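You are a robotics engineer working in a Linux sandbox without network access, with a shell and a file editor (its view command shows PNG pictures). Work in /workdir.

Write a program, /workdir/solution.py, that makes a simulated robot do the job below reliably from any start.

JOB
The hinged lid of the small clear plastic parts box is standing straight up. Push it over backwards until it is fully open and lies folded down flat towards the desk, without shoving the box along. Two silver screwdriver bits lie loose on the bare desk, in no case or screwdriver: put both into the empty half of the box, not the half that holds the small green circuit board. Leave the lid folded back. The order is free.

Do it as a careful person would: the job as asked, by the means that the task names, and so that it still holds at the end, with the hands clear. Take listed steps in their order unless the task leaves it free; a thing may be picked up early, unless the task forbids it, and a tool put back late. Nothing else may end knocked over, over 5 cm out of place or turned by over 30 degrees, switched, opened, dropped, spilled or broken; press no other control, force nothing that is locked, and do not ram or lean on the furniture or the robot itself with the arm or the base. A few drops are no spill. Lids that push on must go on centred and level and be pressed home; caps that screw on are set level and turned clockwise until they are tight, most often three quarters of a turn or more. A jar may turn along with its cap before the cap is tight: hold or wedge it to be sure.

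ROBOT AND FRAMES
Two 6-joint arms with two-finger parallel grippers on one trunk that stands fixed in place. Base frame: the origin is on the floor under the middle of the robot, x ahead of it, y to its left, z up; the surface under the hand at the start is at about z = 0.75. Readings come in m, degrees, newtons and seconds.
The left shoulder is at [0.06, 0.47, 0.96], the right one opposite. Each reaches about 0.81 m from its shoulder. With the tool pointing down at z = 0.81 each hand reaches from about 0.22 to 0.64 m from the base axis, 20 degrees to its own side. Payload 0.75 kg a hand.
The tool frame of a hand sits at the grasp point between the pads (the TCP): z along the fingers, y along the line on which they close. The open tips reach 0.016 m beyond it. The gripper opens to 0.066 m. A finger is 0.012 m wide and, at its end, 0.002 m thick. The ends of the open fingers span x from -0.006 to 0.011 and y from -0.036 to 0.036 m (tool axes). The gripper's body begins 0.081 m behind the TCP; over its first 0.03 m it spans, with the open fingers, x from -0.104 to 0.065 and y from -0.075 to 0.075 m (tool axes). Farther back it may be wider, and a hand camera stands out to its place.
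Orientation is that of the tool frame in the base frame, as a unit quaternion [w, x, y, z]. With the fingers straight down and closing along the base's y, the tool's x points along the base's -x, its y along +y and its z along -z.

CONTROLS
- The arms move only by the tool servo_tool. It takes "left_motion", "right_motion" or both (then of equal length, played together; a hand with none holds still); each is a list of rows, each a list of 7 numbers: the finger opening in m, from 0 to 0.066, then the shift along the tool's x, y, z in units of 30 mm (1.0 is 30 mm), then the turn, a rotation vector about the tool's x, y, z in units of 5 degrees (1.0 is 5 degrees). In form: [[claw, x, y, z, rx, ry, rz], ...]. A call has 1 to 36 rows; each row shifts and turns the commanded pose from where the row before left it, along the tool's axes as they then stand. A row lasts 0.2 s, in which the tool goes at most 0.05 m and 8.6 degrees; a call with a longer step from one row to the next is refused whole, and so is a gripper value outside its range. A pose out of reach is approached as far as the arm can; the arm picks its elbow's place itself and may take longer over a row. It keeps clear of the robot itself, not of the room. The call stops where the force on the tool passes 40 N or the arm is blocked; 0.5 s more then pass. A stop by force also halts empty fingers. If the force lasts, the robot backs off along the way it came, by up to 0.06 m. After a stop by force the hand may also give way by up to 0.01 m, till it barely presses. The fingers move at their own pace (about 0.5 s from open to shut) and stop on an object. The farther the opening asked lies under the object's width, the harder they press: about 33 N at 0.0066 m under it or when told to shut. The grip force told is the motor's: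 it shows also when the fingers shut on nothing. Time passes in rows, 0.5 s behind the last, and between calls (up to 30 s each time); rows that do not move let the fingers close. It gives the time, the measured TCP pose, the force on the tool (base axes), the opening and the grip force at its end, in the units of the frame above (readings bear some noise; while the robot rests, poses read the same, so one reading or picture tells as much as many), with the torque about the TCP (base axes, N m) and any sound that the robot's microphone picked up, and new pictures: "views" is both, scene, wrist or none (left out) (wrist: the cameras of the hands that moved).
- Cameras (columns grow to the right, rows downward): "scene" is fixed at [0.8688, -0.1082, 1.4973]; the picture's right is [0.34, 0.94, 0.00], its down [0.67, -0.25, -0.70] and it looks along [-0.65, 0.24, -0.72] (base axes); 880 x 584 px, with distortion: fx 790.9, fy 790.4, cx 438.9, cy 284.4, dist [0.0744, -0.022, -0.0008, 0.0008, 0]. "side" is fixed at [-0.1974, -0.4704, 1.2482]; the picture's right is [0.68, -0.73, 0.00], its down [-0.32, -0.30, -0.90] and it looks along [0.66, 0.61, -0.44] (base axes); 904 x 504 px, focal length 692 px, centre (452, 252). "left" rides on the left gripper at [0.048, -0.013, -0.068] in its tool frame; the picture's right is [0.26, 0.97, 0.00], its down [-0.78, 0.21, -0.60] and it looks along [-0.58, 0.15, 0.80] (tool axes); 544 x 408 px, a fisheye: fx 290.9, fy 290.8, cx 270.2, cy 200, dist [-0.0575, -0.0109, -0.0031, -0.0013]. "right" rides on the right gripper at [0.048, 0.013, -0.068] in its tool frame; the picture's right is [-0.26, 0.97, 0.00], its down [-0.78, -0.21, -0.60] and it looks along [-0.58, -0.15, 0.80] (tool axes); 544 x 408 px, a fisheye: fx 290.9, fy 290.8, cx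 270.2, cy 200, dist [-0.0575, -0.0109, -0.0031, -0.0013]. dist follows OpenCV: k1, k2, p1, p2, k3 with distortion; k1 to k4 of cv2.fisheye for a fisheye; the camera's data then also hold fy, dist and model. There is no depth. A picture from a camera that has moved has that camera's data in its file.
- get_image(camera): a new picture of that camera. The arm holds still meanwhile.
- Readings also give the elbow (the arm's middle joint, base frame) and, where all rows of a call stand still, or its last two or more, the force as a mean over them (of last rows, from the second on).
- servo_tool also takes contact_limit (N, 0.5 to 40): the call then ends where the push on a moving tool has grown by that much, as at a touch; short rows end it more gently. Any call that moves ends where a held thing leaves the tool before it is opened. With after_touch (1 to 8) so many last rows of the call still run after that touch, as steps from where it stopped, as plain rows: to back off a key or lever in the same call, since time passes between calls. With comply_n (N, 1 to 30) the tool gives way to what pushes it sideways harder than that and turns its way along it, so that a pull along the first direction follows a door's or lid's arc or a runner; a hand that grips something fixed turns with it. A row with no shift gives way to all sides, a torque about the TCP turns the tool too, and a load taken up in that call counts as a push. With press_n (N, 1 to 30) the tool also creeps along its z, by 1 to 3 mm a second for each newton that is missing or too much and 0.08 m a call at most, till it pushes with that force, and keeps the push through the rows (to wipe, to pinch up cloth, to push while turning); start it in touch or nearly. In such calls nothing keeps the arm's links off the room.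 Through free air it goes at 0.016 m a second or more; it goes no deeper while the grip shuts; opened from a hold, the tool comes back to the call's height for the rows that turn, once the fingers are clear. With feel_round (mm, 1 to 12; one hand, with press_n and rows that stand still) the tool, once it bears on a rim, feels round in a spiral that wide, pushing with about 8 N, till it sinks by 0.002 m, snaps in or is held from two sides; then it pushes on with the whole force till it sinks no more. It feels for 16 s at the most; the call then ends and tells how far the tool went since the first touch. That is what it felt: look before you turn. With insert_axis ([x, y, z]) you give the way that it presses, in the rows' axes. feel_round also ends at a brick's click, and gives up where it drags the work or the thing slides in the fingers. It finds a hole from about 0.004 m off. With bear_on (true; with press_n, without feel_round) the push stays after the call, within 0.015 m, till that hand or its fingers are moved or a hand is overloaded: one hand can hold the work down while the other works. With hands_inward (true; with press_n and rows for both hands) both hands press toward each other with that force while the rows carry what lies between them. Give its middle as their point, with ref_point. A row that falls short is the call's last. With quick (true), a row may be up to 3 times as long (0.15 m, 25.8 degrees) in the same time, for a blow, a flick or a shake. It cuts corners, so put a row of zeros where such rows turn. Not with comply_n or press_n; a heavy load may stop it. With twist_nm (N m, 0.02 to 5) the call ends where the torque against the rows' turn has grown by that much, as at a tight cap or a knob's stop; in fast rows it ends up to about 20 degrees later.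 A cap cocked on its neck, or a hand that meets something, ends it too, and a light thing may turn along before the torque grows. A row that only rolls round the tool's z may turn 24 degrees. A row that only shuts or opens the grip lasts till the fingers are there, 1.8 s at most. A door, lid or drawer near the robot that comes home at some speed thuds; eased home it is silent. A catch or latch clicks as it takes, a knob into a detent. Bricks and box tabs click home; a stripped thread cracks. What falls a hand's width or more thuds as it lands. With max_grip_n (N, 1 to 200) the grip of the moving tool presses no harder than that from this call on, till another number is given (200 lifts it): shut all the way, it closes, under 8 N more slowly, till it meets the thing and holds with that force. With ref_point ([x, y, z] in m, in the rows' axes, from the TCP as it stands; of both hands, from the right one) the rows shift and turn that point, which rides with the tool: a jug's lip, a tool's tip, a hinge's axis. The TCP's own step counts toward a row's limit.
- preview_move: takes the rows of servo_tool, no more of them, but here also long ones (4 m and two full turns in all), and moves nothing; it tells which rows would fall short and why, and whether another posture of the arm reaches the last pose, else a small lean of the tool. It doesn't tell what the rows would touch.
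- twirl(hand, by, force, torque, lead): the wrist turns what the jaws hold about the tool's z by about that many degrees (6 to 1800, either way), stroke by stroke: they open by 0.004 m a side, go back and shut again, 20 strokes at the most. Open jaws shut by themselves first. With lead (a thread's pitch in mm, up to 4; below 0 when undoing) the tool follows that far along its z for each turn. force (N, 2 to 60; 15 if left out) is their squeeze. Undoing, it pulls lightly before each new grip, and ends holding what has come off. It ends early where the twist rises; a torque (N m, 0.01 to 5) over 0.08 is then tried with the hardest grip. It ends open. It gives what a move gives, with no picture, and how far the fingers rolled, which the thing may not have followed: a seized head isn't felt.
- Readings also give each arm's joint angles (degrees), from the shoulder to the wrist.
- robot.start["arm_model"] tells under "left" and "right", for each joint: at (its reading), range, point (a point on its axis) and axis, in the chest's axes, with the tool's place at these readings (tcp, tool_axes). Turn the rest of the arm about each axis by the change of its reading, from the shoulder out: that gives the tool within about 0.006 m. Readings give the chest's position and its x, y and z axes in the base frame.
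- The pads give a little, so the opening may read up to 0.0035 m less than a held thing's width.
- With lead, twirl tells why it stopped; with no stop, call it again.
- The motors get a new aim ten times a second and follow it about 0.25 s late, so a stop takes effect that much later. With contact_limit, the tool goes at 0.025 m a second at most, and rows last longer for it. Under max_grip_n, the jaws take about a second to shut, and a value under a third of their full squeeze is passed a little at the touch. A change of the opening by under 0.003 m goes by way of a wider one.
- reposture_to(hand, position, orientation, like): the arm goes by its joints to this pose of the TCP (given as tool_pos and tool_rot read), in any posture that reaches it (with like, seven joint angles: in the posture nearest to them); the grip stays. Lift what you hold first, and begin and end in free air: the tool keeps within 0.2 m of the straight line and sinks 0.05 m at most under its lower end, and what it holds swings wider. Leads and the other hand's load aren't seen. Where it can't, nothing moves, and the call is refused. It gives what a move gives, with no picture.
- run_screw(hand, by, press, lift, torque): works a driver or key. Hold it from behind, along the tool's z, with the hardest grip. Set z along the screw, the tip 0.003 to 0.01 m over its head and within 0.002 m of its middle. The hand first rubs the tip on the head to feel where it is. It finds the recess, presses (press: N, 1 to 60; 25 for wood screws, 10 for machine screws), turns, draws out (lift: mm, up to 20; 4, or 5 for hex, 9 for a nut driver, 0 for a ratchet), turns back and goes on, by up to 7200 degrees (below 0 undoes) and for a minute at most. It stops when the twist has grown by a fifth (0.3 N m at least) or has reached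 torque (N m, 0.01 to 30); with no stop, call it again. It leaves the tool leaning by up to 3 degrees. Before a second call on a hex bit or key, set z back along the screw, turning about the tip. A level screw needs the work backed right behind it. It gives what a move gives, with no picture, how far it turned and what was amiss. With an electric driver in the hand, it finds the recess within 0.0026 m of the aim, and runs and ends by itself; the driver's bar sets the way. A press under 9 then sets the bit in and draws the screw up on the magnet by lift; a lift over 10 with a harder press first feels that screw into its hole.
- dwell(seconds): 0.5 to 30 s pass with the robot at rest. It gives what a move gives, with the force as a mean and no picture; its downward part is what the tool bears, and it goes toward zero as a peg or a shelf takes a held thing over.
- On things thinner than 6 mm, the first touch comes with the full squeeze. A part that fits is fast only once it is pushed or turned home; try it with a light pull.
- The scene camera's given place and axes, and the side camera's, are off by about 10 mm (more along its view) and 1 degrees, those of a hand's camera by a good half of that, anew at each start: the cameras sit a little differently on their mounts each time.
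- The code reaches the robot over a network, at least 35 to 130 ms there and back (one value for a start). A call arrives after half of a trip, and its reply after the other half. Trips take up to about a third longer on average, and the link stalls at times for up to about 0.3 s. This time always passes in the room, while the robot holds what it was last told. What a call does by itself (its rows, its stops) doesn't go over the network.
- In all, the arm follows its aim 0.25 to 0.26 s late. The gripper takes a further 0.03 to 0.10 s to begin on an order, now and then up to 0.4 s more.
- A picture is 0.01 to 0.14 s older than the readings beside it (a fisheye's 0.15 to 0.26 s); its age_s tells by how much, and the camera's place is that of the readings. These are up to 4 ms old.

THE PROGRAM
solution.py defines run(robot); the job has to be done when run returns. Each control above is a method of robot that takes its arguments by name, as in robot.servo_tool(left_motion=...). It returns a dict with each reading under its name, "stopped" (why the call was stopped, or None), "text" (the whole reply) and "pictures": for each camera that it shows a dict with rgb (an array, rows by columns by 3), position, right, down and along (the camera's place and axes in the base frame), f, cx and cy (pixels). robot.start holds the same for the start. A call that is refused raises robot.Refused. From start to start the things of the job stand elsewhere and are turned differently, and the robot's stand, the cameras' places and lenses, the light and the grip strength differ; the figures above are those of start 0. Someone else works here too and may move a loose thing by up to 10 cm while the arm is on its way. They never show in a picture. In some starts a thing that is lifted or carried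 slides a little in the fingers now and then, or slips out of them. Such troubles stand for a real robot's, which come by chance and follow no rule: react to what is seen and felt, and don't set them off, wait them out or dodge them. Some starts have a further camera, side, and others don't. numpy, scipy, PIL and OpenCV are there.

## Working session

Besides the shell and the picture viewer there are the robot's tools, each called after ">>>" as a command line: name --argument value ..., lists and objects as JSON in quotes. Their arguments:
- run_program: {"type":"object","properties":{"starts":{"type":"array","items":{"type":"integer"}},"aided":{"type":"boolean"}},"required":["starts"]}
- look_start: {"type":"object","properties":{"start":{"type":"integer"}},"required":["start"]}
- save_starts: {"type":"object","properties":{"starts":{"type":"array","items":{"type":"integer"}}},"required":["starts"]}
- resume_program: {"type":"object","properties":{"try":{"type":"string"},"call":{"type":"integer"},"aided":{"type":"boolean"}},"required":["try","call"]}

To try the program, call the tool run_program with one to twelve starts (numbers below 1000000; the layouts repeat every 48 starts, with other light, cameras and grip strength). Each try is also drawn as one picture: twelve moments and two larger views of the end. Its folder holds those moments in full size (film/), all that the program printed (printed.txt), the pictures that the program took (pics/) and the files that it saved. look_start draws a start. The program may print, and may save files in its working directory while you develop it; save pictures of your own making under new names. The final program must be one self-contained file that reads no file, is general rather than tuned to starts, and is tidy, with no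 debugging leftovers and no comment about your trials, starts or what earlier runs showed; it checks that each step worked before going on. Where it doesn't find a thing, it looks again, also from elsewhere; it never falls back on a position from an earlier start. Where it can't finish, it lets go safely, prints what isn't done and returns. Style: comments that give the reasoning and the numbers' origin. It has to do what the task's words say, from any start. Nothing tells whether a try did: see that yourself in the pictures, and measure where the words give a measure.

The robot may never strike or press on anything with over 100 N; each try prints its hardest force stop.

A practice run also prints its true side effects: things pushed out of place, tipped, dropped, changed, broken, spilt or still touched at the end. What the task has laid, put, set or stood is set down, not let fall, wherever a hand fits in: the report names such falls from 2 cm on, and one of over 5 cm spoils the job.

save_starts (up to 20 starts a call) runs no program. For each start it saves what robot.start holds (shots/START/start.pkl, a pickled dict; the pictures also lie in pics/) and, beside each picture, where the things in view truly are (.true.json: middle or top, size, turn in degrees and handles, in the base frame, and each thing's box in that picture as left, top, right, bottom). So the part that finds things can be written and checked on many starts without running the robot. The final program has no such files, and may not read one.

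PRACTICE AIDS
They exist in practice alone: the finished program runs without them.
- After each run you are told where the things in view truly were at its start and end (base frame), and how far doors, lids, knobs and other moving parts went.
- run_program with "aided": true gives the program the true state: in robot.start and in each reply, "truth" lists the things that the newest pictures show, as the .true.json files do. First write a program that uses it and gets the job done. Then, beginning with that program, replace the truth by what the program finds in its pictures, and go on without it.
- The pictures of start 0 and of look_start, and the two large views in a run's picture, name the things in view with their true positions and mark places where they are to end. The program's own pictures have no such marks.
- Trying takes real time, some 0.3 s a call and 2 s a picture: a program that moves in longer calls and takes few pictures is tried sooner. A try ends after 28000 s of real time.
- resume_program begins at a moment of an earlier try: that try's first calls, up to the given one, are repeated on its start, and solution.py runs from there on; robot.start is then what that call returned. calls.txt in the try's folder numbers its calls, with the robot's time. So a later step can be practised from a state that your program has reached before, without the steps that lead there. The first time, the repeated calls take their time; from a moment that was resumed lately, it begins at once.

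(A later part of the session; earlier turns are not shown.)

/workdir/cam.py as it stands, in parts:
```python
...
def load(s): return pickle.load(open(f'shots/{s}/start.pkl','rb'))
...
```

```bash
cd /workdir && ls && cat src/p1_motion.py && cat solution.py && cat cam.py && cat summ.py
```

```text
__pycache__
cam.py
crops.py
err.py
fr.py
fr2.py
g.py
lay.py
lib0.py
pics
runs
shots
solution.py
src
start0
summ.py
tmp
import cv2
import numpy as np
from scipy.optimize import least_squares
from scipy.spatial.transform import Rotation

DESK = 0.75                                  # height of the desk top, from the task
UP = np.array([0.0, 0.0, 1.0])
FINGERS_DOWN = np.diag([-1.0, 1.0, -1.0])    # tool axes with the fingers straight down
TIP = np.array([0.003, 0.0, 0.016])          # middle of the fingers' ends, tool frame
WRIST = np.array([0.0, 0.0, -0.2])           # wrist centre, tool frame (arm model)
REACH = 0.59                                 # upper arm + forearm is 0.606; the elbow stays a little bent
OPEN = 0.066
TRAVEL = 0.885                               # tip height that clears the upright lid (0.85) and the clutter


class Trouble(Exception):
    """A step did not work out; the caller backs off, looks again and retries."""


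def unit(angle):
    """Level unit vector at a heading in degrees."""
    return np.array([np.cos(np.radians(angle)), np.sin(np.radians(angle)), 0.0])


def heading(vector):
    return np.degrees(np.arctan2(vector[1], vector[0]))


def wrap(angle):
    return (angle + 180.0) % 360.0 - 180.0


def at_height(point, z):
    return np.array([point[0], point[1], z])


def apart(a, b):
    """Distance of two points, seen from above."""
    return float(np.hypot(a[0] - b[0], a[1] - b[1]))


def attitude(yaw, lean=(0.0, 0.0)):
    """Tool axes: the hand camera faces heading `yaw`, the fingers lean by the level vector `lean` (degrees)."""
    tilt = Rotation.from_rotvec([lean[1], -lean[0], 0.0], degrees=True)
    return (tilt * Rotation.from_euler("z", yaw, degrees=True)).as_matrix() @ FINGERS_DOWN


def yaw_and_lean(axes):
    """The inverse of attitude()."""
    level = axes[:2, 2]
    size = np.linalg.norm(level)
    lean = level / max(size, 1e-9) * np.degrees(np.arctan2(size, -axes[2, 2]))
    upright = attitude(0.0, lean) @ FINGERS_DOWN
    return heading(-(upright.T @ axes)[:, 0]), lean


class Arm:
    """One arm: its readings, its kinematics, and moves that make up for the joints' friction."""

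    JOINTS = [0, 1, 3, 4, 5, 6]              # the third of the seven readings is a fixed dummy

    def __init__(self, robot, side):
        self.robot, self.side = robot, side
        model = robot.start["arm_model"][side]
        chest = np.array(robot.start["chest position"])
        self.zero = np.array(model["at"])[self.JOINTS]
        self.limits = np.array(model["range"])[self.JOINTS]
        self.pivots = np.array(model["point"])[self.JOINTS] + chest
        spins = np.array(model["axis"])[self.JOINTS]
        self.spins = spins / np.linalg.norm(spins, axis=1, keepdims=True)
        self.zero_tcp = np.array(model["tcp"]) + chest
        self.zero_axes = Rotation.from_matrix(np.array(model["tool_axes"]).T).as_matrix()
        self.shoulder = self.pivots[1]
        self.slack = np.zeros(6)             # command minus reading, per joint, in degrees
        self.opening = OPEN
        self.joints = self.zero
        self.read(robot.start)

    def read(self, reply):
        w, x, y, z = reply[self.side + "_tool_rot"]
        self.axes = Rotation.from_quat([x, y, z, w]).as_matrix()
        self.tcp = np.array(reply[self.side + "_tool_pos"])
        self.tip = self.tcp + self.axes @ TIP
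        self.joints = self.inverse(self.tip, self.axes, np.array(reply[self.side + "_joint angles"])[self.JOINTS])
        self.width = reply[self.side + "_gripper_width"]
        self.force = np.array(reply[self.side + "_force"])

    def forward(self, joints):
        """TCP, tool axes and Jacobian at these joint angles."""
        turn, shift, lines = np.eye(3), np.zeros(3), []
        for pivot, spin, angle in zip(self.pivots, self.spins, np.radians(joints - self.zero)):
            lines.append((turn @ pivot + shift, turn @ spin))
            step = cv2.Rodrigues(spin * angle)[0]
            turn, shift = turn @ step, turn @ (pivot - step @ pivot) + shift
        tcp = turn @ self.zero_tcp + shift
        points, spins = np.array(lines).transpose(1, 0, 2)
        return tcp, turn @ self.zero_axes, np.hstack([np.cross(spins, tcp - points), spins]).T

    def inverse(self, tip, axes, joints):
        """Joint angles for a pose, by Newton steps from a posture close by."""
        for _ in range(12):
            tcp, now, jacobian = self.forward(joints)
            miss = np.r_[tip - axes @ TIP - tcp, cv2.Rodrigues(axes @ now.T)[0].ravel()]
            if np.abs(miss).max() < 2e-5:
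                break
            joints = joints + np.clip(np.degrees(np.linalg.lstsq(jacobian, miss, rcond=1e-3)[0]), -15, 15)
        return joints

    def bearing(self, point):
        return heading(point - self.shoulder)

    def stretch(self, tip, axes):
        return np.linalg.norm(tip + axes @ (WRIST - TIP) - self.shoulder)

    def lean_to_reach(self, tip, lean=(0.0, 0.0)):
        """Adds as much outward lean as it takes to bring the wrist within reach."""
        outward, lean = unit(self.bearing(tip))[:2], np.array(lean, float)
        while self.stretch(tip, attitude(0.0, lean)) > REACH and np.linalg.norm(lean) < 70:
            lean += 0.25 * outward
        return lean

    def dead_band(self, joints):
        """How far each joint trails its command while it turns down / up (degrees, measured in free air).

        The shoulder's friction grows with its load, so with the hand's distance: over 2 cm at the fingers.
        """
        distance = apart(self.forward(joints)[0], self.shoulder)
        return (np.array([-0.2, -3.4 * distance, -0.1, 0.0, -0.45, -0.2]),
                np.array([0.15, 0.35, 0.65, 0.0, 0.0, 0.25]))

    def line(self, tip, yaw, lean, step):
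        """Poses along a straight line; the roll goes the way round that its joint allows."""
        yaw0, lean0 = yaw_and_lean(self.axes)
        roll0, roll1 = wrap(yaw0 - self.bearing(self.tip)), wrap(yaw - self.bearing(tip))
        turn = max(abs(roll1 - roll0 + self.bearing(tip) - self.bearing(self.tip)), np.linalg.norm(lean - lean0))
        count = int(max(1, np.ceil(np.linalg.norm(tip - self.tip) / step), np.ceil(turn / 6.0)))
        poses = []
        for share in np.arange(1, count + 1) / count:
            point = self.tip + share * (tip - self.tip)
            poses.append((point, attitude(self.bearing(point) + roll0 + share * (roll1 - roll0),
                                          self.lean_to_reach(point, lean0 + share * (lean - lean0)))))
        return poses

    def follow(self, poses, **options):
        """Takes the tip through the poses. A joint that turns round gets its dead band added at once."""
        joints, slack = self.joints, self.slack
        commands, sense, anchor = [joints + slack], np.zeros(6), joints
        for tip, axes in poses:
            target = self.inverse(tip, axes, joints)
            # A joint counts as under way once it is to go 0.15 degrees: about a millimetre at the fingers.
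            moved = np.abs(target - anchor) > 0.15
            sense = np.where(moved, np.sign(target - anchor), sense)
            anchor = np.where(moved, target, anchor)
            low, high = self.dead_band(target)
            slack = np.where(sense > 0, high, np.where(sense < 0, low, slack))
            if len(commands) == 1:
                commands.append(joints + slack)
            joints = target
            commands.append(joints + slack)
        before = self.joints
        stopped = self.play(self.rows(commands), **options)
        # A joint that did turn is at the edge of its band; one that stuck has taken up part of it.
        low, high = self.dead_band(self.joints)
        turned = (np.abs(self.joints - before) > 0.3) & (sense != 0)
        self.slack = np.where(turned, slack, np.clip(commands[-1] - self.joints, low, high))
        if stopped:
            self.slack = np.zeros(6)         # after a stop the command is put where the tool is
        return stopped

    def rows(self, commands):
        """servo_tool rows (units of 30 mm and 5 degrees) through these joint commands."""
        rows = []
        for start, end in zip(commands, commands[1:]):
            (tcp0, axes0, _), (tcp1, axes1, _) = self.forward(start), self.forward(end)
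            turn = Rotation.from_matrix(axes0.T @ axes1).as_rotvec()
            parts = int(max(np.linalg.norm(tcp1 - tcp0) / 0.048, np.degrees(np.linalg.norm(turn)) / 8.4)) + 1
            for part in range(parts):
                axes = axes0 @ Rotation.from_rotvec(turn * part / parts).as_matrix()
                row = np.r_[self.opening, axes.T @ (tcp1 - tcp0) / 0.03 / parts, np.degrees(turn) / 5.0 / parts]
                rows.append(row.tolist())
        return rows

    def play(self, rows, **options):
        for first in range(0, len(rows), 36):
            reply = self.robot.servo_tool(**{self.side + "_motion": rows[first:first + 36]}, **options)
            self.read(reply)
            if reply["stopped"]:
                return reply["stopped"]
        return None

    def move(self, tip, yaw=None, lean=None, step=0.025, within=None):
        """Straight move of the tip; with `within` (m) it is corrected till the readings are that close."""
        yaw_now, lean_now = yaw_and_lean(self.axes)
        yaw = yaw_now if yaw is None else yaw
        lean = lean_now if lean is None else np.array(lean, float)
        for _ in range(4 if within else 1):
            stopped = self.follow(self.line(tip, yaw, lean, step))
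            if stopped:
                raise Trouble(stopped)
            if within and np.linalg.norm(self.tip - tip) < within:
                break

    def travel(self, tip, yaw, lean=(0.0, 0.0), within=None):
        """Up out of the clutter first, then across."""
        if self.tip[2] < TRAVEL - 0.015:
            self.move(at_height(self.tip, TRAVEL))
        self.move(tip, yaw, lean, within=within)

    def grip(self, opening):
        self.opening = opening
        self.play([[opening, 0, 0, 0, 0, 0, 0]] * 2)

    def park(self):
        """High up on its own side, out of the other arm's way."""
        spot = np.array([0.33, np.sign(self.shoulder[1]) * 0.36, 0.98])
        if np.linalg.norm(self.tip - spot) > 0.03:
            self.travel(spot, 0.0)
import sys,pickle; sys.path.insert(0,'/workdir/src')
from p1_motion import *
def run(robot):
    T={t['name']:t for t in robot.start['truth']}
    A={s:Arm(robot,s) for s in ('left','right')}
    log=[]
    def pic(a,tag):
        r=robot.get_image(camera=a.side)
        log.append(dict(tag=tag,side=a.side,pic=r['pictures'][a.side],tcp=a.tcp,axes=a.axes,width=a.width,truth=r['truth']))
    def mv(a,tip,yaw,lean=(0,0),**k):
        tip=np.array(tip,float);a.move(tip,yaw,lean,**k); print(a.side,tip.round(3),'err',((a.tip-tip)*1e3).round(1),a.force)
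    for a in A.values(): a.park()
    piv=np.array(T['clear parts box lid']['pivot']);yaw=T['clear parts box']['yaw'];u=unit(yaw);v=unit(yaw+90)
    for side,name in (('right','1.8 mm flat bit'),('left','1.8 mm cross bit')):
        a=A[side];s=1 if side=='left' else -1
        for x,y in ((.28,.27),(.43,.27),(.58,.27),(.55,.07),(.42,.07),(.28,.07)):
            mv(a,[x,s*y,.9],0);pic(a,'survey')
        pcb=piv-.031*u-.038*v
        for yw in (yaw+90,a.bearing(pcb)):
            if abs(wrap(yw-a.bearing(pcb)))>160: yw+=180
            mv(a,at_height(pcb,TRAVEL),yw);pic(a,'box')
        b=np.array(T[name]['centre']);yw=T[name]['yaw']+90
        if abs(wrap(yw-a.bearing(b)))>90: yw+=180
        mv(a,at_height(b,TRAVEL),yw);pic(a,'bit0')
        a.opening=.03
        mv(a,at_height(b,.82),yw);pic(a,'bit1')
        mv(a,at_height(b,.78),yw,within=.0015);pic(a,'bit2')
        for z in np.arange(.762,.738,-.003):
            mv(a,at_height(b,z),yw,step=.004)
            if a.tip[2]-z>.0025 and z<.76: break
        pic(a,'bit3')
        a.grip(0);print('width',a.width);pic(a,'bit4')
        mv(a,at_height(b,.78),yw,step=.008);print('width',a.width);pic(a,'bit5')
        mv(a,at_height(b,.757),yw,step=.008)
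        a.grip(.016);mv(a,at_height(b,.8),yw);print('width',a.width);pic(a,'bit6')
        a.grip(0);print('empty',a.width);pic(a,'bit7')
        a.opening=OPEN;a.park()
    pickle.dump(log,open('log.pkl','wb'))
import numpy as np, cv2, pickle
def load(s): return pickle.load(open(f'shots/{s}/start.pkl','rb'))
def project(p,P):
    P=np.asarray(P,float); R=np.array([p['right'],p['down'],p['along']],float)
    q=(P-np.asarray(p['position']))@R.T
    x=q[...,0]/q[...,2]; y=q[...,1]/q[...,2]
    m=p.get('model'); d=p.get('dist')
    if m=='fisheye':
        r=np.hypot(q[...,0],q[...,1])+1e-12; th=np.arctan2(r,q[...,2]); t2=th*th
        td=th*(1+t2*(d[0]+t2*(d[1]+t2*(d[2]+t2*d[3]))))
        x=q[...,0]/r*td;y=q[...,1]/r*td
    elif m=='radial':
        r2=x*x+y*y; k=1+r2*(d[0]+r2*(d[1]+r2*d[4]))
        x,y=x*k+2*d[2]*x*y+d[3]*(r2+2*x*x), y*k+d[2]*(r2+2*y*y)+2*d[3]*x*y
    return np.stack([x*p['f']+p['cx'],y*p.get('fy',p['f'])+p['cy']],-1)
import json,glob,pickle,os,sys
import numpy as np
def truth(s):
    T={}
    for f in glob.glob(f'shots/{s}/pics/*.true.json'):
        for t in json.load(open(f))['things']:
            T.setdefault(t['name'],t)
    return T
if __name__=='__main__':
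  for s in sorted(int(x) for x in os.listdir('shots')):
    d=pickle.load(open(f'shots/{s}/start.pkl','rb'))
    T=truth(s)
    l=T['clear parts box lid'];b=T['clear parts box'];f=T['1.8 mm flat bit'];c=T['1.8 mm cross bit']
    off=np.array(f['centre'][:2])-[.349,-.177]
    print(s,len(d['pictures']),'off',off.round(3),'piv',l['pivot'][:2],l['now'],'goal',b['top'],b['yaw'],'f',f['yaw'],'c',(np.array(c['centre'][:2])-off).round(3),c['yaw'],'L',np.round(d['left_tool_pos'],2),'R',np.round(d['right_tool_pos'],2),np.round(d['right_tool_rot'],1)[1:3])
```

View /workdir/start0/pics/000_scene.png

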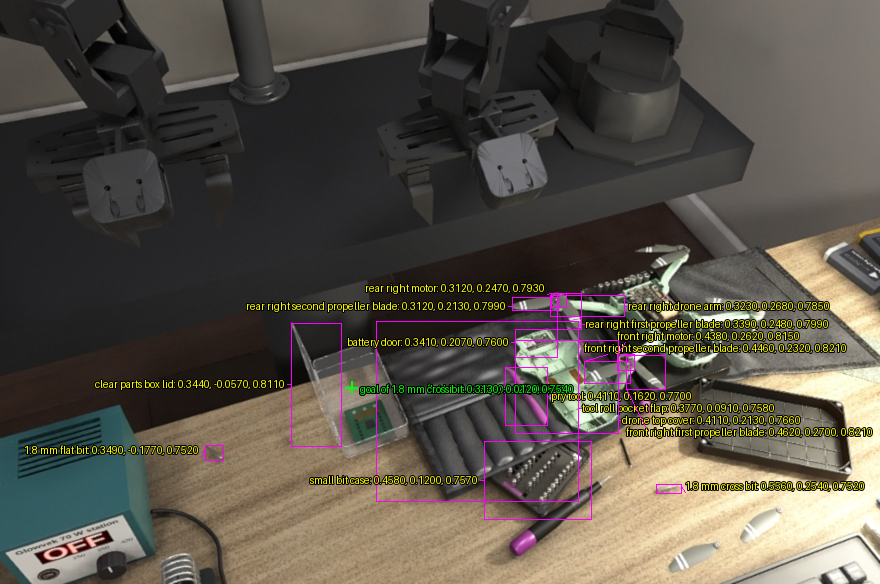

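```bash
cd /workdir && ls runs && head -c 2500 runs/007_start7/calls.txt; echo; grep -n -i "stop" runs/007_start7/calls.txt runs/007_start18/calls.txt | cut -c1-400 | head; head -20 runs/007_start7/printed.txt; ls runs/007_start7
```

```text
004_start5
005_start5
006_start5
006_start6
006_start7
007_start13
007_start18
007_start25
007_start26
007_start29
007_start7
1 3.0 s servo_tool
2 5.8 s servo_tool
3 7.8 s servo_tool
4 8.0 s get_image
5 10.0 s servo_tool
6 10.1 s get_image
7 12.3 s servo_tool
8 12.4 s get_image
9 15.0 s servo_tool
10 15.1 s get_image
11 17.1 s servo_tool
12 17.2 s get_image
13 19.2 s servo_tool
14 19.3 s get_image
15 23.0 s servo_tool
16 23.1 s get_image
17 24.7 s servo_tool
18 24.8 s get_image
19 26.8 s servo_tool
20 26.9 s get_image
21 28.3 s servo_tool
22 28.4 s get_image
23 29.6 s servo_tool
24 29.7 s get_image
25 31.5 s servo_tool
26 32.5 s servo_tool
27 33.5 s servo_tool
28 34.7 s servo_tool
29 35.7 s servo_tool
30 35.8 s get_image
31 37.0 s servo_tool
32 37.1 s get_image
33 38.8 s servo_tool
34 39.0 s get_image
35 40.2 s servo_tool
36 41.5 s servo_tool
37 42.7 s servo_tool
38 42.8 s get_image
39 44.0 s servo_tool
40 44.0 s get_image
41 46.1 s servo_tool
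42 48.7 s servo_tool
43 50.8 s servo_tool
44 50.9 s get_image
45 52.9 s servo_tool
46 53.0 s get_image
47 55.2 s servo_tool
48 55.3 s get_image
49 57.7 s servo_tool
50 57.8 s get_image
51 59.8 s servo_tool
52 59.9 s get_image
53 61.9 s servo_tool
54 62.0 s get_image
55 65.7 s servo_tool
56 65.8 s get_image
57 71.8 s servo_tool
58 71.9 s get_image
59 76.1 s servo_tool
60 76.2 s get_image
61 77.7 s servo_tool
62 77.8 s get_image
63 79.0 s servo_tool
64 80.0 s servo_tool
65 81.0 s servo_tool
66 82.0 s servo_tool
67 82.1 s get_image
68 84.0 s servo_tool
69 85.2 s servo_tool
70 86.2 s servo_tool
71 87.2 s servo_tool
72 88.2 s servo_tool
73 89.2 s servo_tool
74 89.3 s get_image
75 90.2 s servo_tool
76 90.4 s get_image
77 92.0 s servo_tool
78 92.1 s get_image
79 93.7 s servo_tool
80 94.9 s servo_tool
81 96.1 s servo_tool
82 96.2 s get_image
83 97.2 s servo_tool
84 97.3 s get_image
85 99.3 s servo_tool
86 103.3 s servo_tool

right [ 0.28 -0.27  0.9 ] err [ 2.4 -3.8  1.5] [1.8 1.6 8.2]
right [ 0.43 -0.27  0.9 ] err [-1.8  2.5 -4.2] [-15.4  -6.3  -2.7]
right [ 0.58 -0.27  0.9 ] err [ 0.   0.  -2.6] [-28.8 -10.1  -5.8]
right [ 0.55 -0.07  0.9 ] err [-1.4  2.3 -3.4] [10.4  7.4  6.2]
right [ 0.42 -0.07  0.9 ] err [ 2.2 -2.3  2.3] [20.6 21.1  0.1]
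right [ 0.28 -0.07  0.9 ] err [ 0.8  0.1 -0.8] [11.2 18.2 -0.5]
right [ 0.274 -0.091  0.885] err [-2.2  0.7 -0.5] [ 9.1 18.2 -1.1]
right [ 0.274 -0.091  0.885] err [0.2 0.8 3.1] [-1.7 -4.1 -8.8]
right [ 0.299 -0.177  0.885] err [-0.9 -0.  -1.1] [10.5 13.5 -0.7]
right [ 0.299 -0.177  0.82 ] err [ 1.3 -0.4  4.3] [0.9 2.4 6. ]
right [ 0.299 -0.177  0.78 ] err [-0.9 -0.8  0.1] [2.9 3.8 6.3]
right [ 0.299 -0.177  0.762] err [-0.1  0.4 -1.4] [3.  3.6 6.4]
right [ 0.299 -0.177  0.759] err [-1.1  0.5 -0.3] [-0.1 -0.3  4.3]
right [ 0.299 -0.177  0.756] err [0.2 0.2 1. ] [-1.1 -0.1  4.2]
right [ 0.299 -0.177  0.753] err [ 0.1 -1.8  0.5] [-2.2 -3.2  9.6]
right [ 0.299 -0.177  0.75 ] err [ 0.1 -1.5  3.3] [ -8.7 -11.6  20.1]
width 0.0033
right [ 0.299 -0.177  0.78 ] err [ 1.5 -6.6 -9.1] [-2.5 -2.1 -9.9]
width 0.0033
right [ 0.299 -0.177  0.757] err [1.9 2.  3. ] [-5.1 -6.9  5.2]
calls.txt
film
film.png
log.pkl
pics
printed.txt
solution.py
```

```bash
cd /workdir && cat > tmp/mont.py <<'E'
import pickle,sys,cv2,numpy as np
def mont(ims,cols,scale=1):
    ims=[cv2.resize(i,None,fx=scale,fy=scale,interpolation=cv2.INTER_AREA if scale<1 else cv2.INTER_CUBIC) for i in ims]
    h=max(i.shape[0] for i in ims);w=max(i.shape[1] for i in ims)
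    rows=(len(ims)+cols-1)//cols
    o=np.zeros((rows*h,cols*w,3),np.uint8)
    for k,i in enumerate(ims):
        if i.ndim==2:i=np.dstack([i]*3)
        o[k//cols*h:k//cols*h+i.shape[0],k%cols*w:k%cols*w+i.shape[1]]=i
    return o
def save(n,im): cv2.imwrite('/workdir/tmp/'+n,np.ascontiguousarray(im[...,::-1]))
E
python -c "
import sys;sys.path.insert(0,'tmp')
from mont import *
L=pickle.load(open('runs/007_start7/log.pkl','rb'))
save('a.png',mont([e['pic']['rgb'] for e in L if e['side']=='right'][:9],3,.9))
"
```

```text
(no output)
```

View /workdir/tmp/a.png

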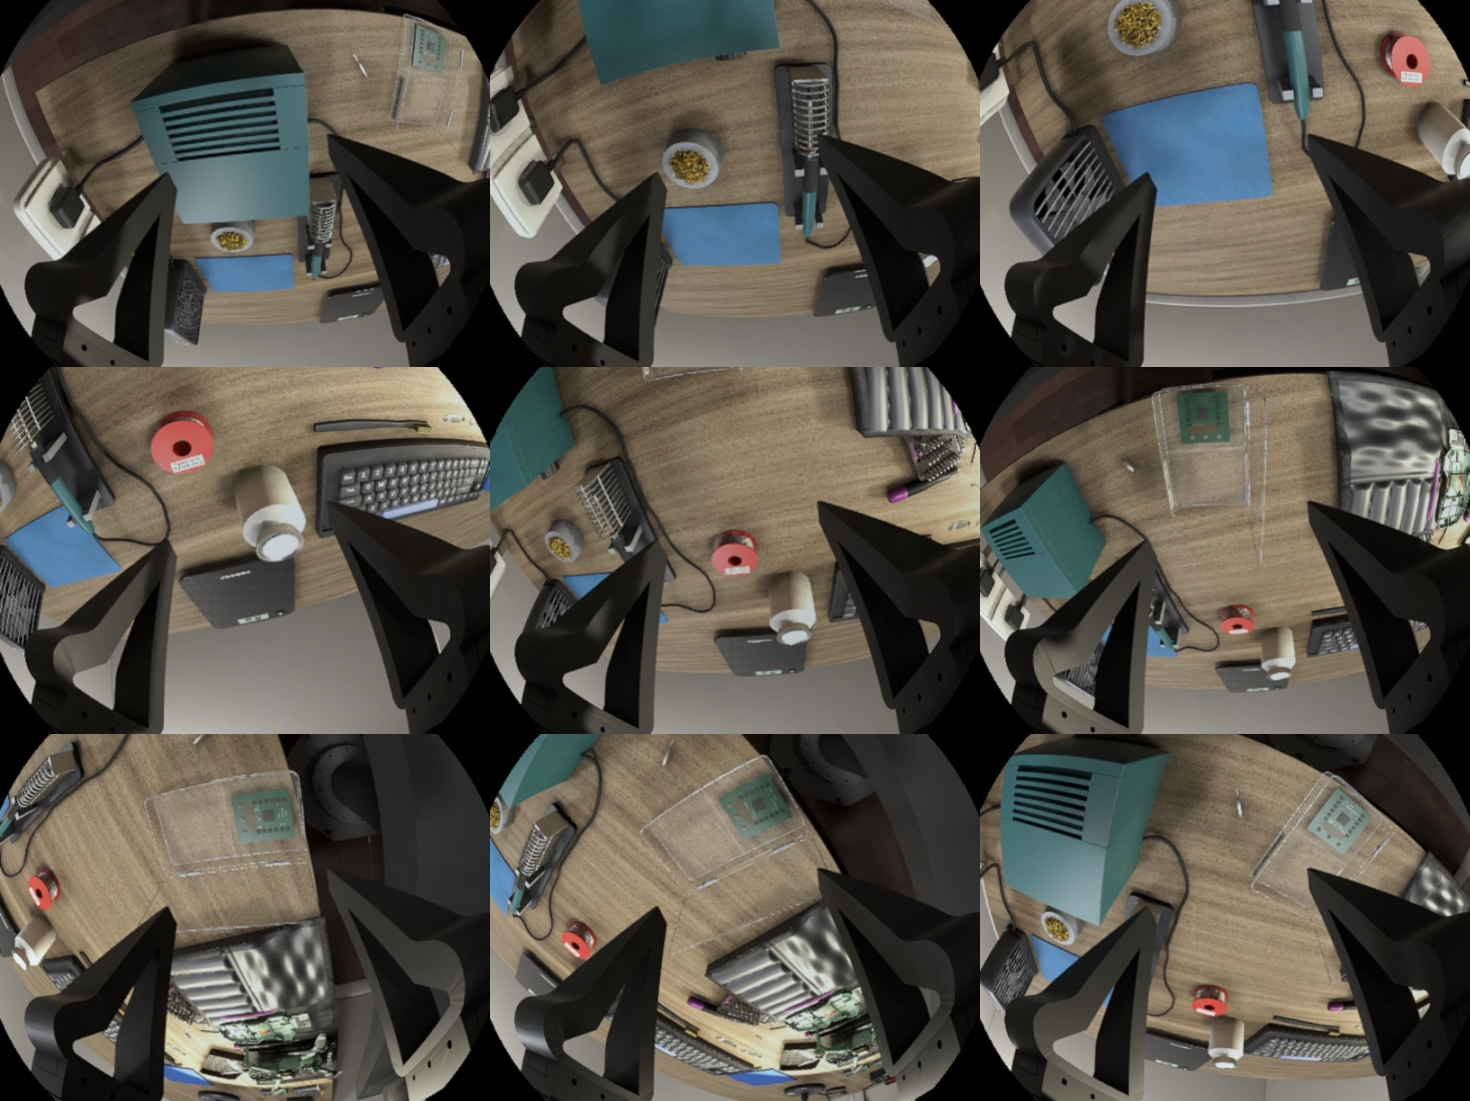

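```bash
cd /workdir && tail -n +21 runs/007_start7/printed.txt; echo; grep -n "left" runs/007_start18/printed.txt | head -12; python -c "
import sys;sys.path.insert(0,'tmp')
from mont import *
L=pickle.load(open('runs/007_start7/log.pkl','rb'))
save('a.png',mont([e['pic']['rgb'] for e in L if e['side']=='left'][:12],4,.8))
"
```

```text
right [ 0.299 -0.177  0.8  ] err [-2.6 -2.2 -1.6] [ -2.2  -3.8 -10.3]
width 0.0164
empty 0.0002
left [0.28 0.27 0.9 ] err [ 1.9 -0.8  1.2] [1.4 0.1 6.1]
left [0.43 0.27 0.9 ] err [-3.2  1.2 -3.4] [-13.5   5.9  -1.2]
left [0.58 0.27 0.9 ] err [-0.4 -3.1 -1. ] [-25.1   9.4  -4. ]
left [0.55 0.07 0.9 ] err [ 2.2 -0.   0.6] [ 3.4 -2.8  7. ]
left [0.42 0.07 0.9 ] err [ 1.1 -0.2 -1.8] [ 18.1 -18.7  -0.6]
left [0.28 0.07 0.9 ] err [0.4 4.1 1.3] [  9.7 -15.4  -0.1]
left [ 0.274 -0.091  0.885] err [-1.3 -0.4 -6.4] [-8.6 25.2 -1.8]
left [ 0.274 -0.091  0.885] err [ 0.1 -1.5  0.8] [-9.4 27.3 -5.6]
left [0.506 0.254 0.885] err [-1.  -2.1  3.8] [-17.2   7.5  -2.3]
left [0.506 0.254 0.82 ] err [-0.1 -0.  -1.9] [ 4.5 -1.3  6.3]
left [0.506 0.254 0.78 ] err [ 1.2  1.4 -1.8] [10.2 -6.3 -6.2]
left [0.506 0.254 0.762] err [3.2 0.6 4.1] [ 2.5 -0.5  4.8]
left [0.506 0.254 0.759] err [-0.7 -0.4 -1.9] [-7.6  4.9  2.9]
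left [0.506 0.254 0.756] err [-1.1 -1.1  0.1] [ 5.9 -3.1  3.3]
left [0.506 0.254 0.753] err [-1.5 -0.6  0.6] [-4.4  0.5  4.7]
left [0.506 0.254 0.75 ] err [-1.9 -0.1  0.2] [-11.9   5.7   9.7]
left [0.506 0.254 0.747] err [-1.1  0.   3.2] [-14.9   5.7  13.8]
width 0.007
left [0.506 0.254 0.78 ] err [ 0.4 -0.7  5.5] [-1.2  1.1 -8.2]
width 0.0036
left [0.506 0.254 0.757] err [ 1.7 -1.8  2.7] [ 4.4 -3.5  4.9]
left [0.506 0.254 0.8  ] err [ 0.8  0.6 -1.7] [-2.   0.  -7.7]
width 0.0156
empty 0.0

25:left [0.28 0.27 0.9 ] err [-2.3  0.9 -1. ] [ 2.2 -0.8  7. ]
26:left [0.43 0.27 0.9 ] err [-0.6  0.4 -3.9] [-14.6   6.1  -1.8]
27:left [0.58 0.27 0.9 ] err [ 2.3 -1.9 -3.5] [-28.   10.3  -5.5]
28:left [0.55 0.07 0.9 ] err [-1.6 -0.4 -1.5] [-14.8  13.   -0.7]
29:left [0.42 0.07 0.9 ] err [3.4 1.4 2.4] [ 18.9 -19.1  -0.2]
30:left [0.28 0.07 0.9 ] err [0.5 1.1 0.2] [ 10.2 -16.8  -0.8]
31:left [ 0.303 -0.027  0.885] err [ 0.7  1.  -0.6] [-10.9  23.6  -3.2]
32:left [ 0.303 -0.027  0.885] err [-0.9 -1.5 -0.4] [-10.7  23.9  -2.9]
33:left [0.506 0.254 0.885] err [-2.3  0.7 -2.9] [-18.1   7.9  -2.2]
34:left [0.506 0.254 0.82 ] err [ 0.4 -2.6  2.6] [ 4.6 -0.8  4.6]
35:left [0.506 0.254 0.78 ] err [-0.7 -1.3  1.1] [-2.8  1.1 -8.4]
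36:left [0.506 0.254 0.762] err [ 1.1 -0.6  1.5] [ 1.1 -1.6  4.2]
```

View /workdir/tmp/a.png

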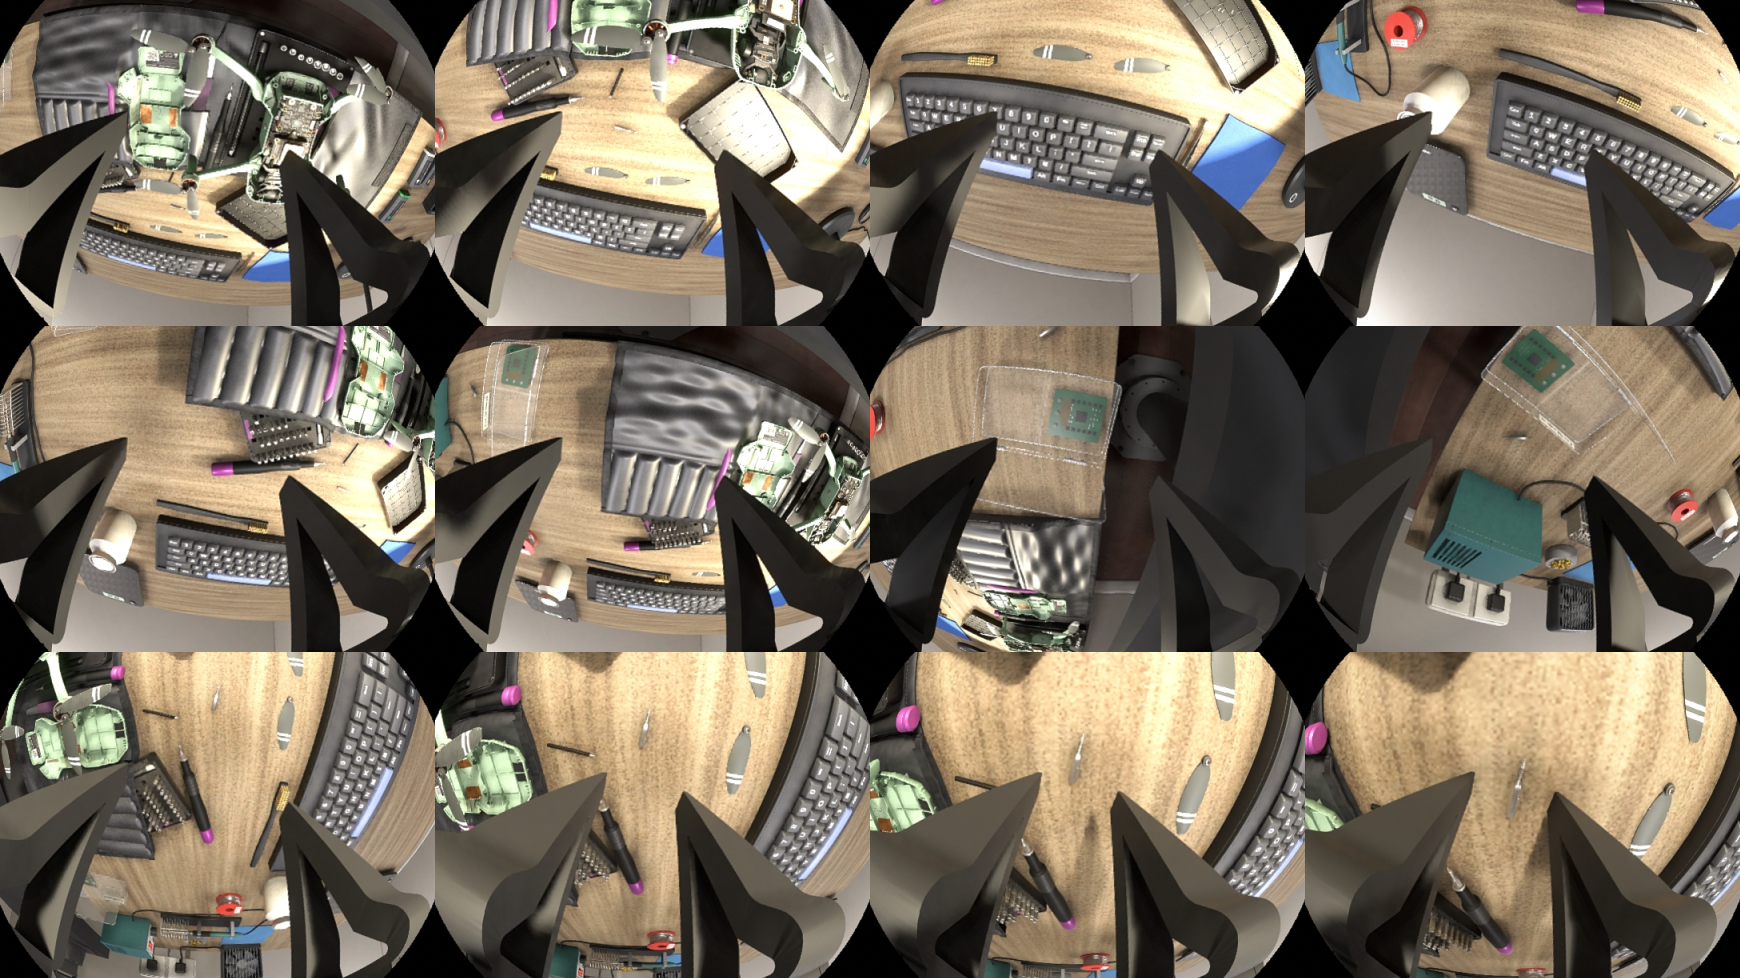

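```bash
cd /workdir && python -c "
import sys;sys.path.insert(0,'tmp')
from mont import *
ims=[]
for s in (25,26,13):
    L=pickle.load(open(f'runs/007_start{s}/log.pkl','rb'))
    side='left' if s==13 else 'right'
    ims+=[e['pic']['rgb'][40:260,150:390] for e in L if e['side']==side and e['tag'] in ('bit1','bit2','bit3','bit4','bit5','bit6','bit7')]
save('a.png',mont(ims,7,1))
L=pickle.load(open('runs/007_start25/log.pkl','rb'))
print([t for t in L[6]['truth'] if 'box' in t['name'] or 'station' in t['name'] or 'board' in t['name']])
print(sorted({t['name'] for e in L for t in e['truth']}))
"; grep -A12 "0.78 \]" runs/007_start25/printed.txt | head -14
```

```text
[{'name': 'clear parts box lid', 'centre': [0.456, -0.028, 0.811], 'handles': [[0.459, -0.028, 0.851]], 'moves': 'turns', 'axis': [-0.02, 1.0, 0.0], 'pivot': [0.453, -0.028, 0.773], 'now': 94.8, 'shut_open': [0.0, 170.0]}, {'name': 'clear parts box', 'top': [0.415, -0.058, 0.752], 'size': [0.056, 0.064], 'yaw': -89.0}, {'name': 'clear parts box', 'centre': [0.415, -0.028, 0.761], 'size': [0.126, 0.074, 0.022], 'yaw': -89.0, 'tilt': 0, 'foot_top_z': [0.75, 0.772]}, {'name': 'spare motor board', 'centre': [0.415, 0.003, 0.755], 'size': [0.044, 0.048, 0.003], 'yaw': 1.0, 'tilt': 4, 'foot_top_z': [0.752, 0.758]}]
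['1.8 mm cross bit', '1.8 mm flat bit', '2.2 mm cross bit', '2.8 mm cross bit', '3 mm hex bit', '3.1 mm hex bit', '3.1 mm star bit', '3.2 mm hex bit', '3.2 mm star bit', '3.3 mm hex bit', '3.4 mm hex bit', '3.5 mm hex bit', '3.5 mm star bit', '3.7 mm flat bit', '3.9 mm flat bit', '4 mm cross bit', 'alcohol dispenser', 'antistatic brush', 'battery door', 'bit extension bar', 'brass wool pot', 'camera drone', 'clear parts box', 'clear parts box lid', 'drone camera', 'drone top cover', 'eight key', 'eject pin', 'equals key', 'esc key', 'front left first propeller blade', 'front left second propeller blade', 'front right drone arm', 'front right first propeller blade', 'front right motor', 'front right second propeller blade', 'fume fan', 'fume fan button', 'fume fan plug', 'fume fan rotor', 'i key', 'minus key', 'nine key', 'o key', 'one key', 'p key', 'pry tool', 'q key', 'rear right drone arm', 'rear right first propeller blade', 'rear right motor', 'rear right second propeller blade', 'screw of the front right first propeller blade', 'screw of the front right second propeller blade', 'screw of the spare propeller blade', 'seven key', 'silicone soldering mat', 'six key', 'small bit case', 'solder spool', 'soldering iron', 'soldering iron lead', 'soldering iron stand', 'soldering station', 'soldering station cord', 'soldering station plug', 'soldering station power button', 'spare motor board', 'spare propeller blade', 'steel case opener', 'tab key', 'temperature dial', 'thick screwdriver', 'three key', 'tool roll', 'tool roll pocket flap', 'two key', 'u key', 'zero key']
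right [ 0.299 -0.127  0.78 ] err [-0.9  0.4 -1.1] [2.6 4.3 6. ]
right [ 0.299 -0.127  0.762] err [-0.4 -0.  -1.1] [2.5 4.  6.3]
right [ 0.299 -0.127  0.759] err [-0.9 -0.8 -0.7] [0.4 1.4 5. ]
right [ 0.299 -0.127  0.756] err [-0.8 -1.  -0.4] [-2.  -0.8  6.2]
right [ 0.299 -0.127  0.753] err [-0.2 -0.3  1.7] [-3.4 -3.2  9.4]
right [ 0.299 -0.127  0.75 ] err [0.4 0.5 4.6] [-3.2 -2.9 16.8]
width 0.0002
right [ 0.299 -0.127  0.78 ] err [ -3.7  -4.5 -11.9] [-2.5 -2.1 -8.6]
width 0.0002
right [ 0.299 -0.127  0.757] err [1.3 2.5 5.1] [-6.  -9.4  6.1]
right [ 0.299 -0.127  0.8  ] err [-0.6 -3.4 -5.1] [-0.1 -1.7 -9.4]
width 0.0161
empty 0.0001
left [0.28 0.27 0.9 ] err [1.3 1.1 1.9] [ 1.1 -0.1  6.3]
```

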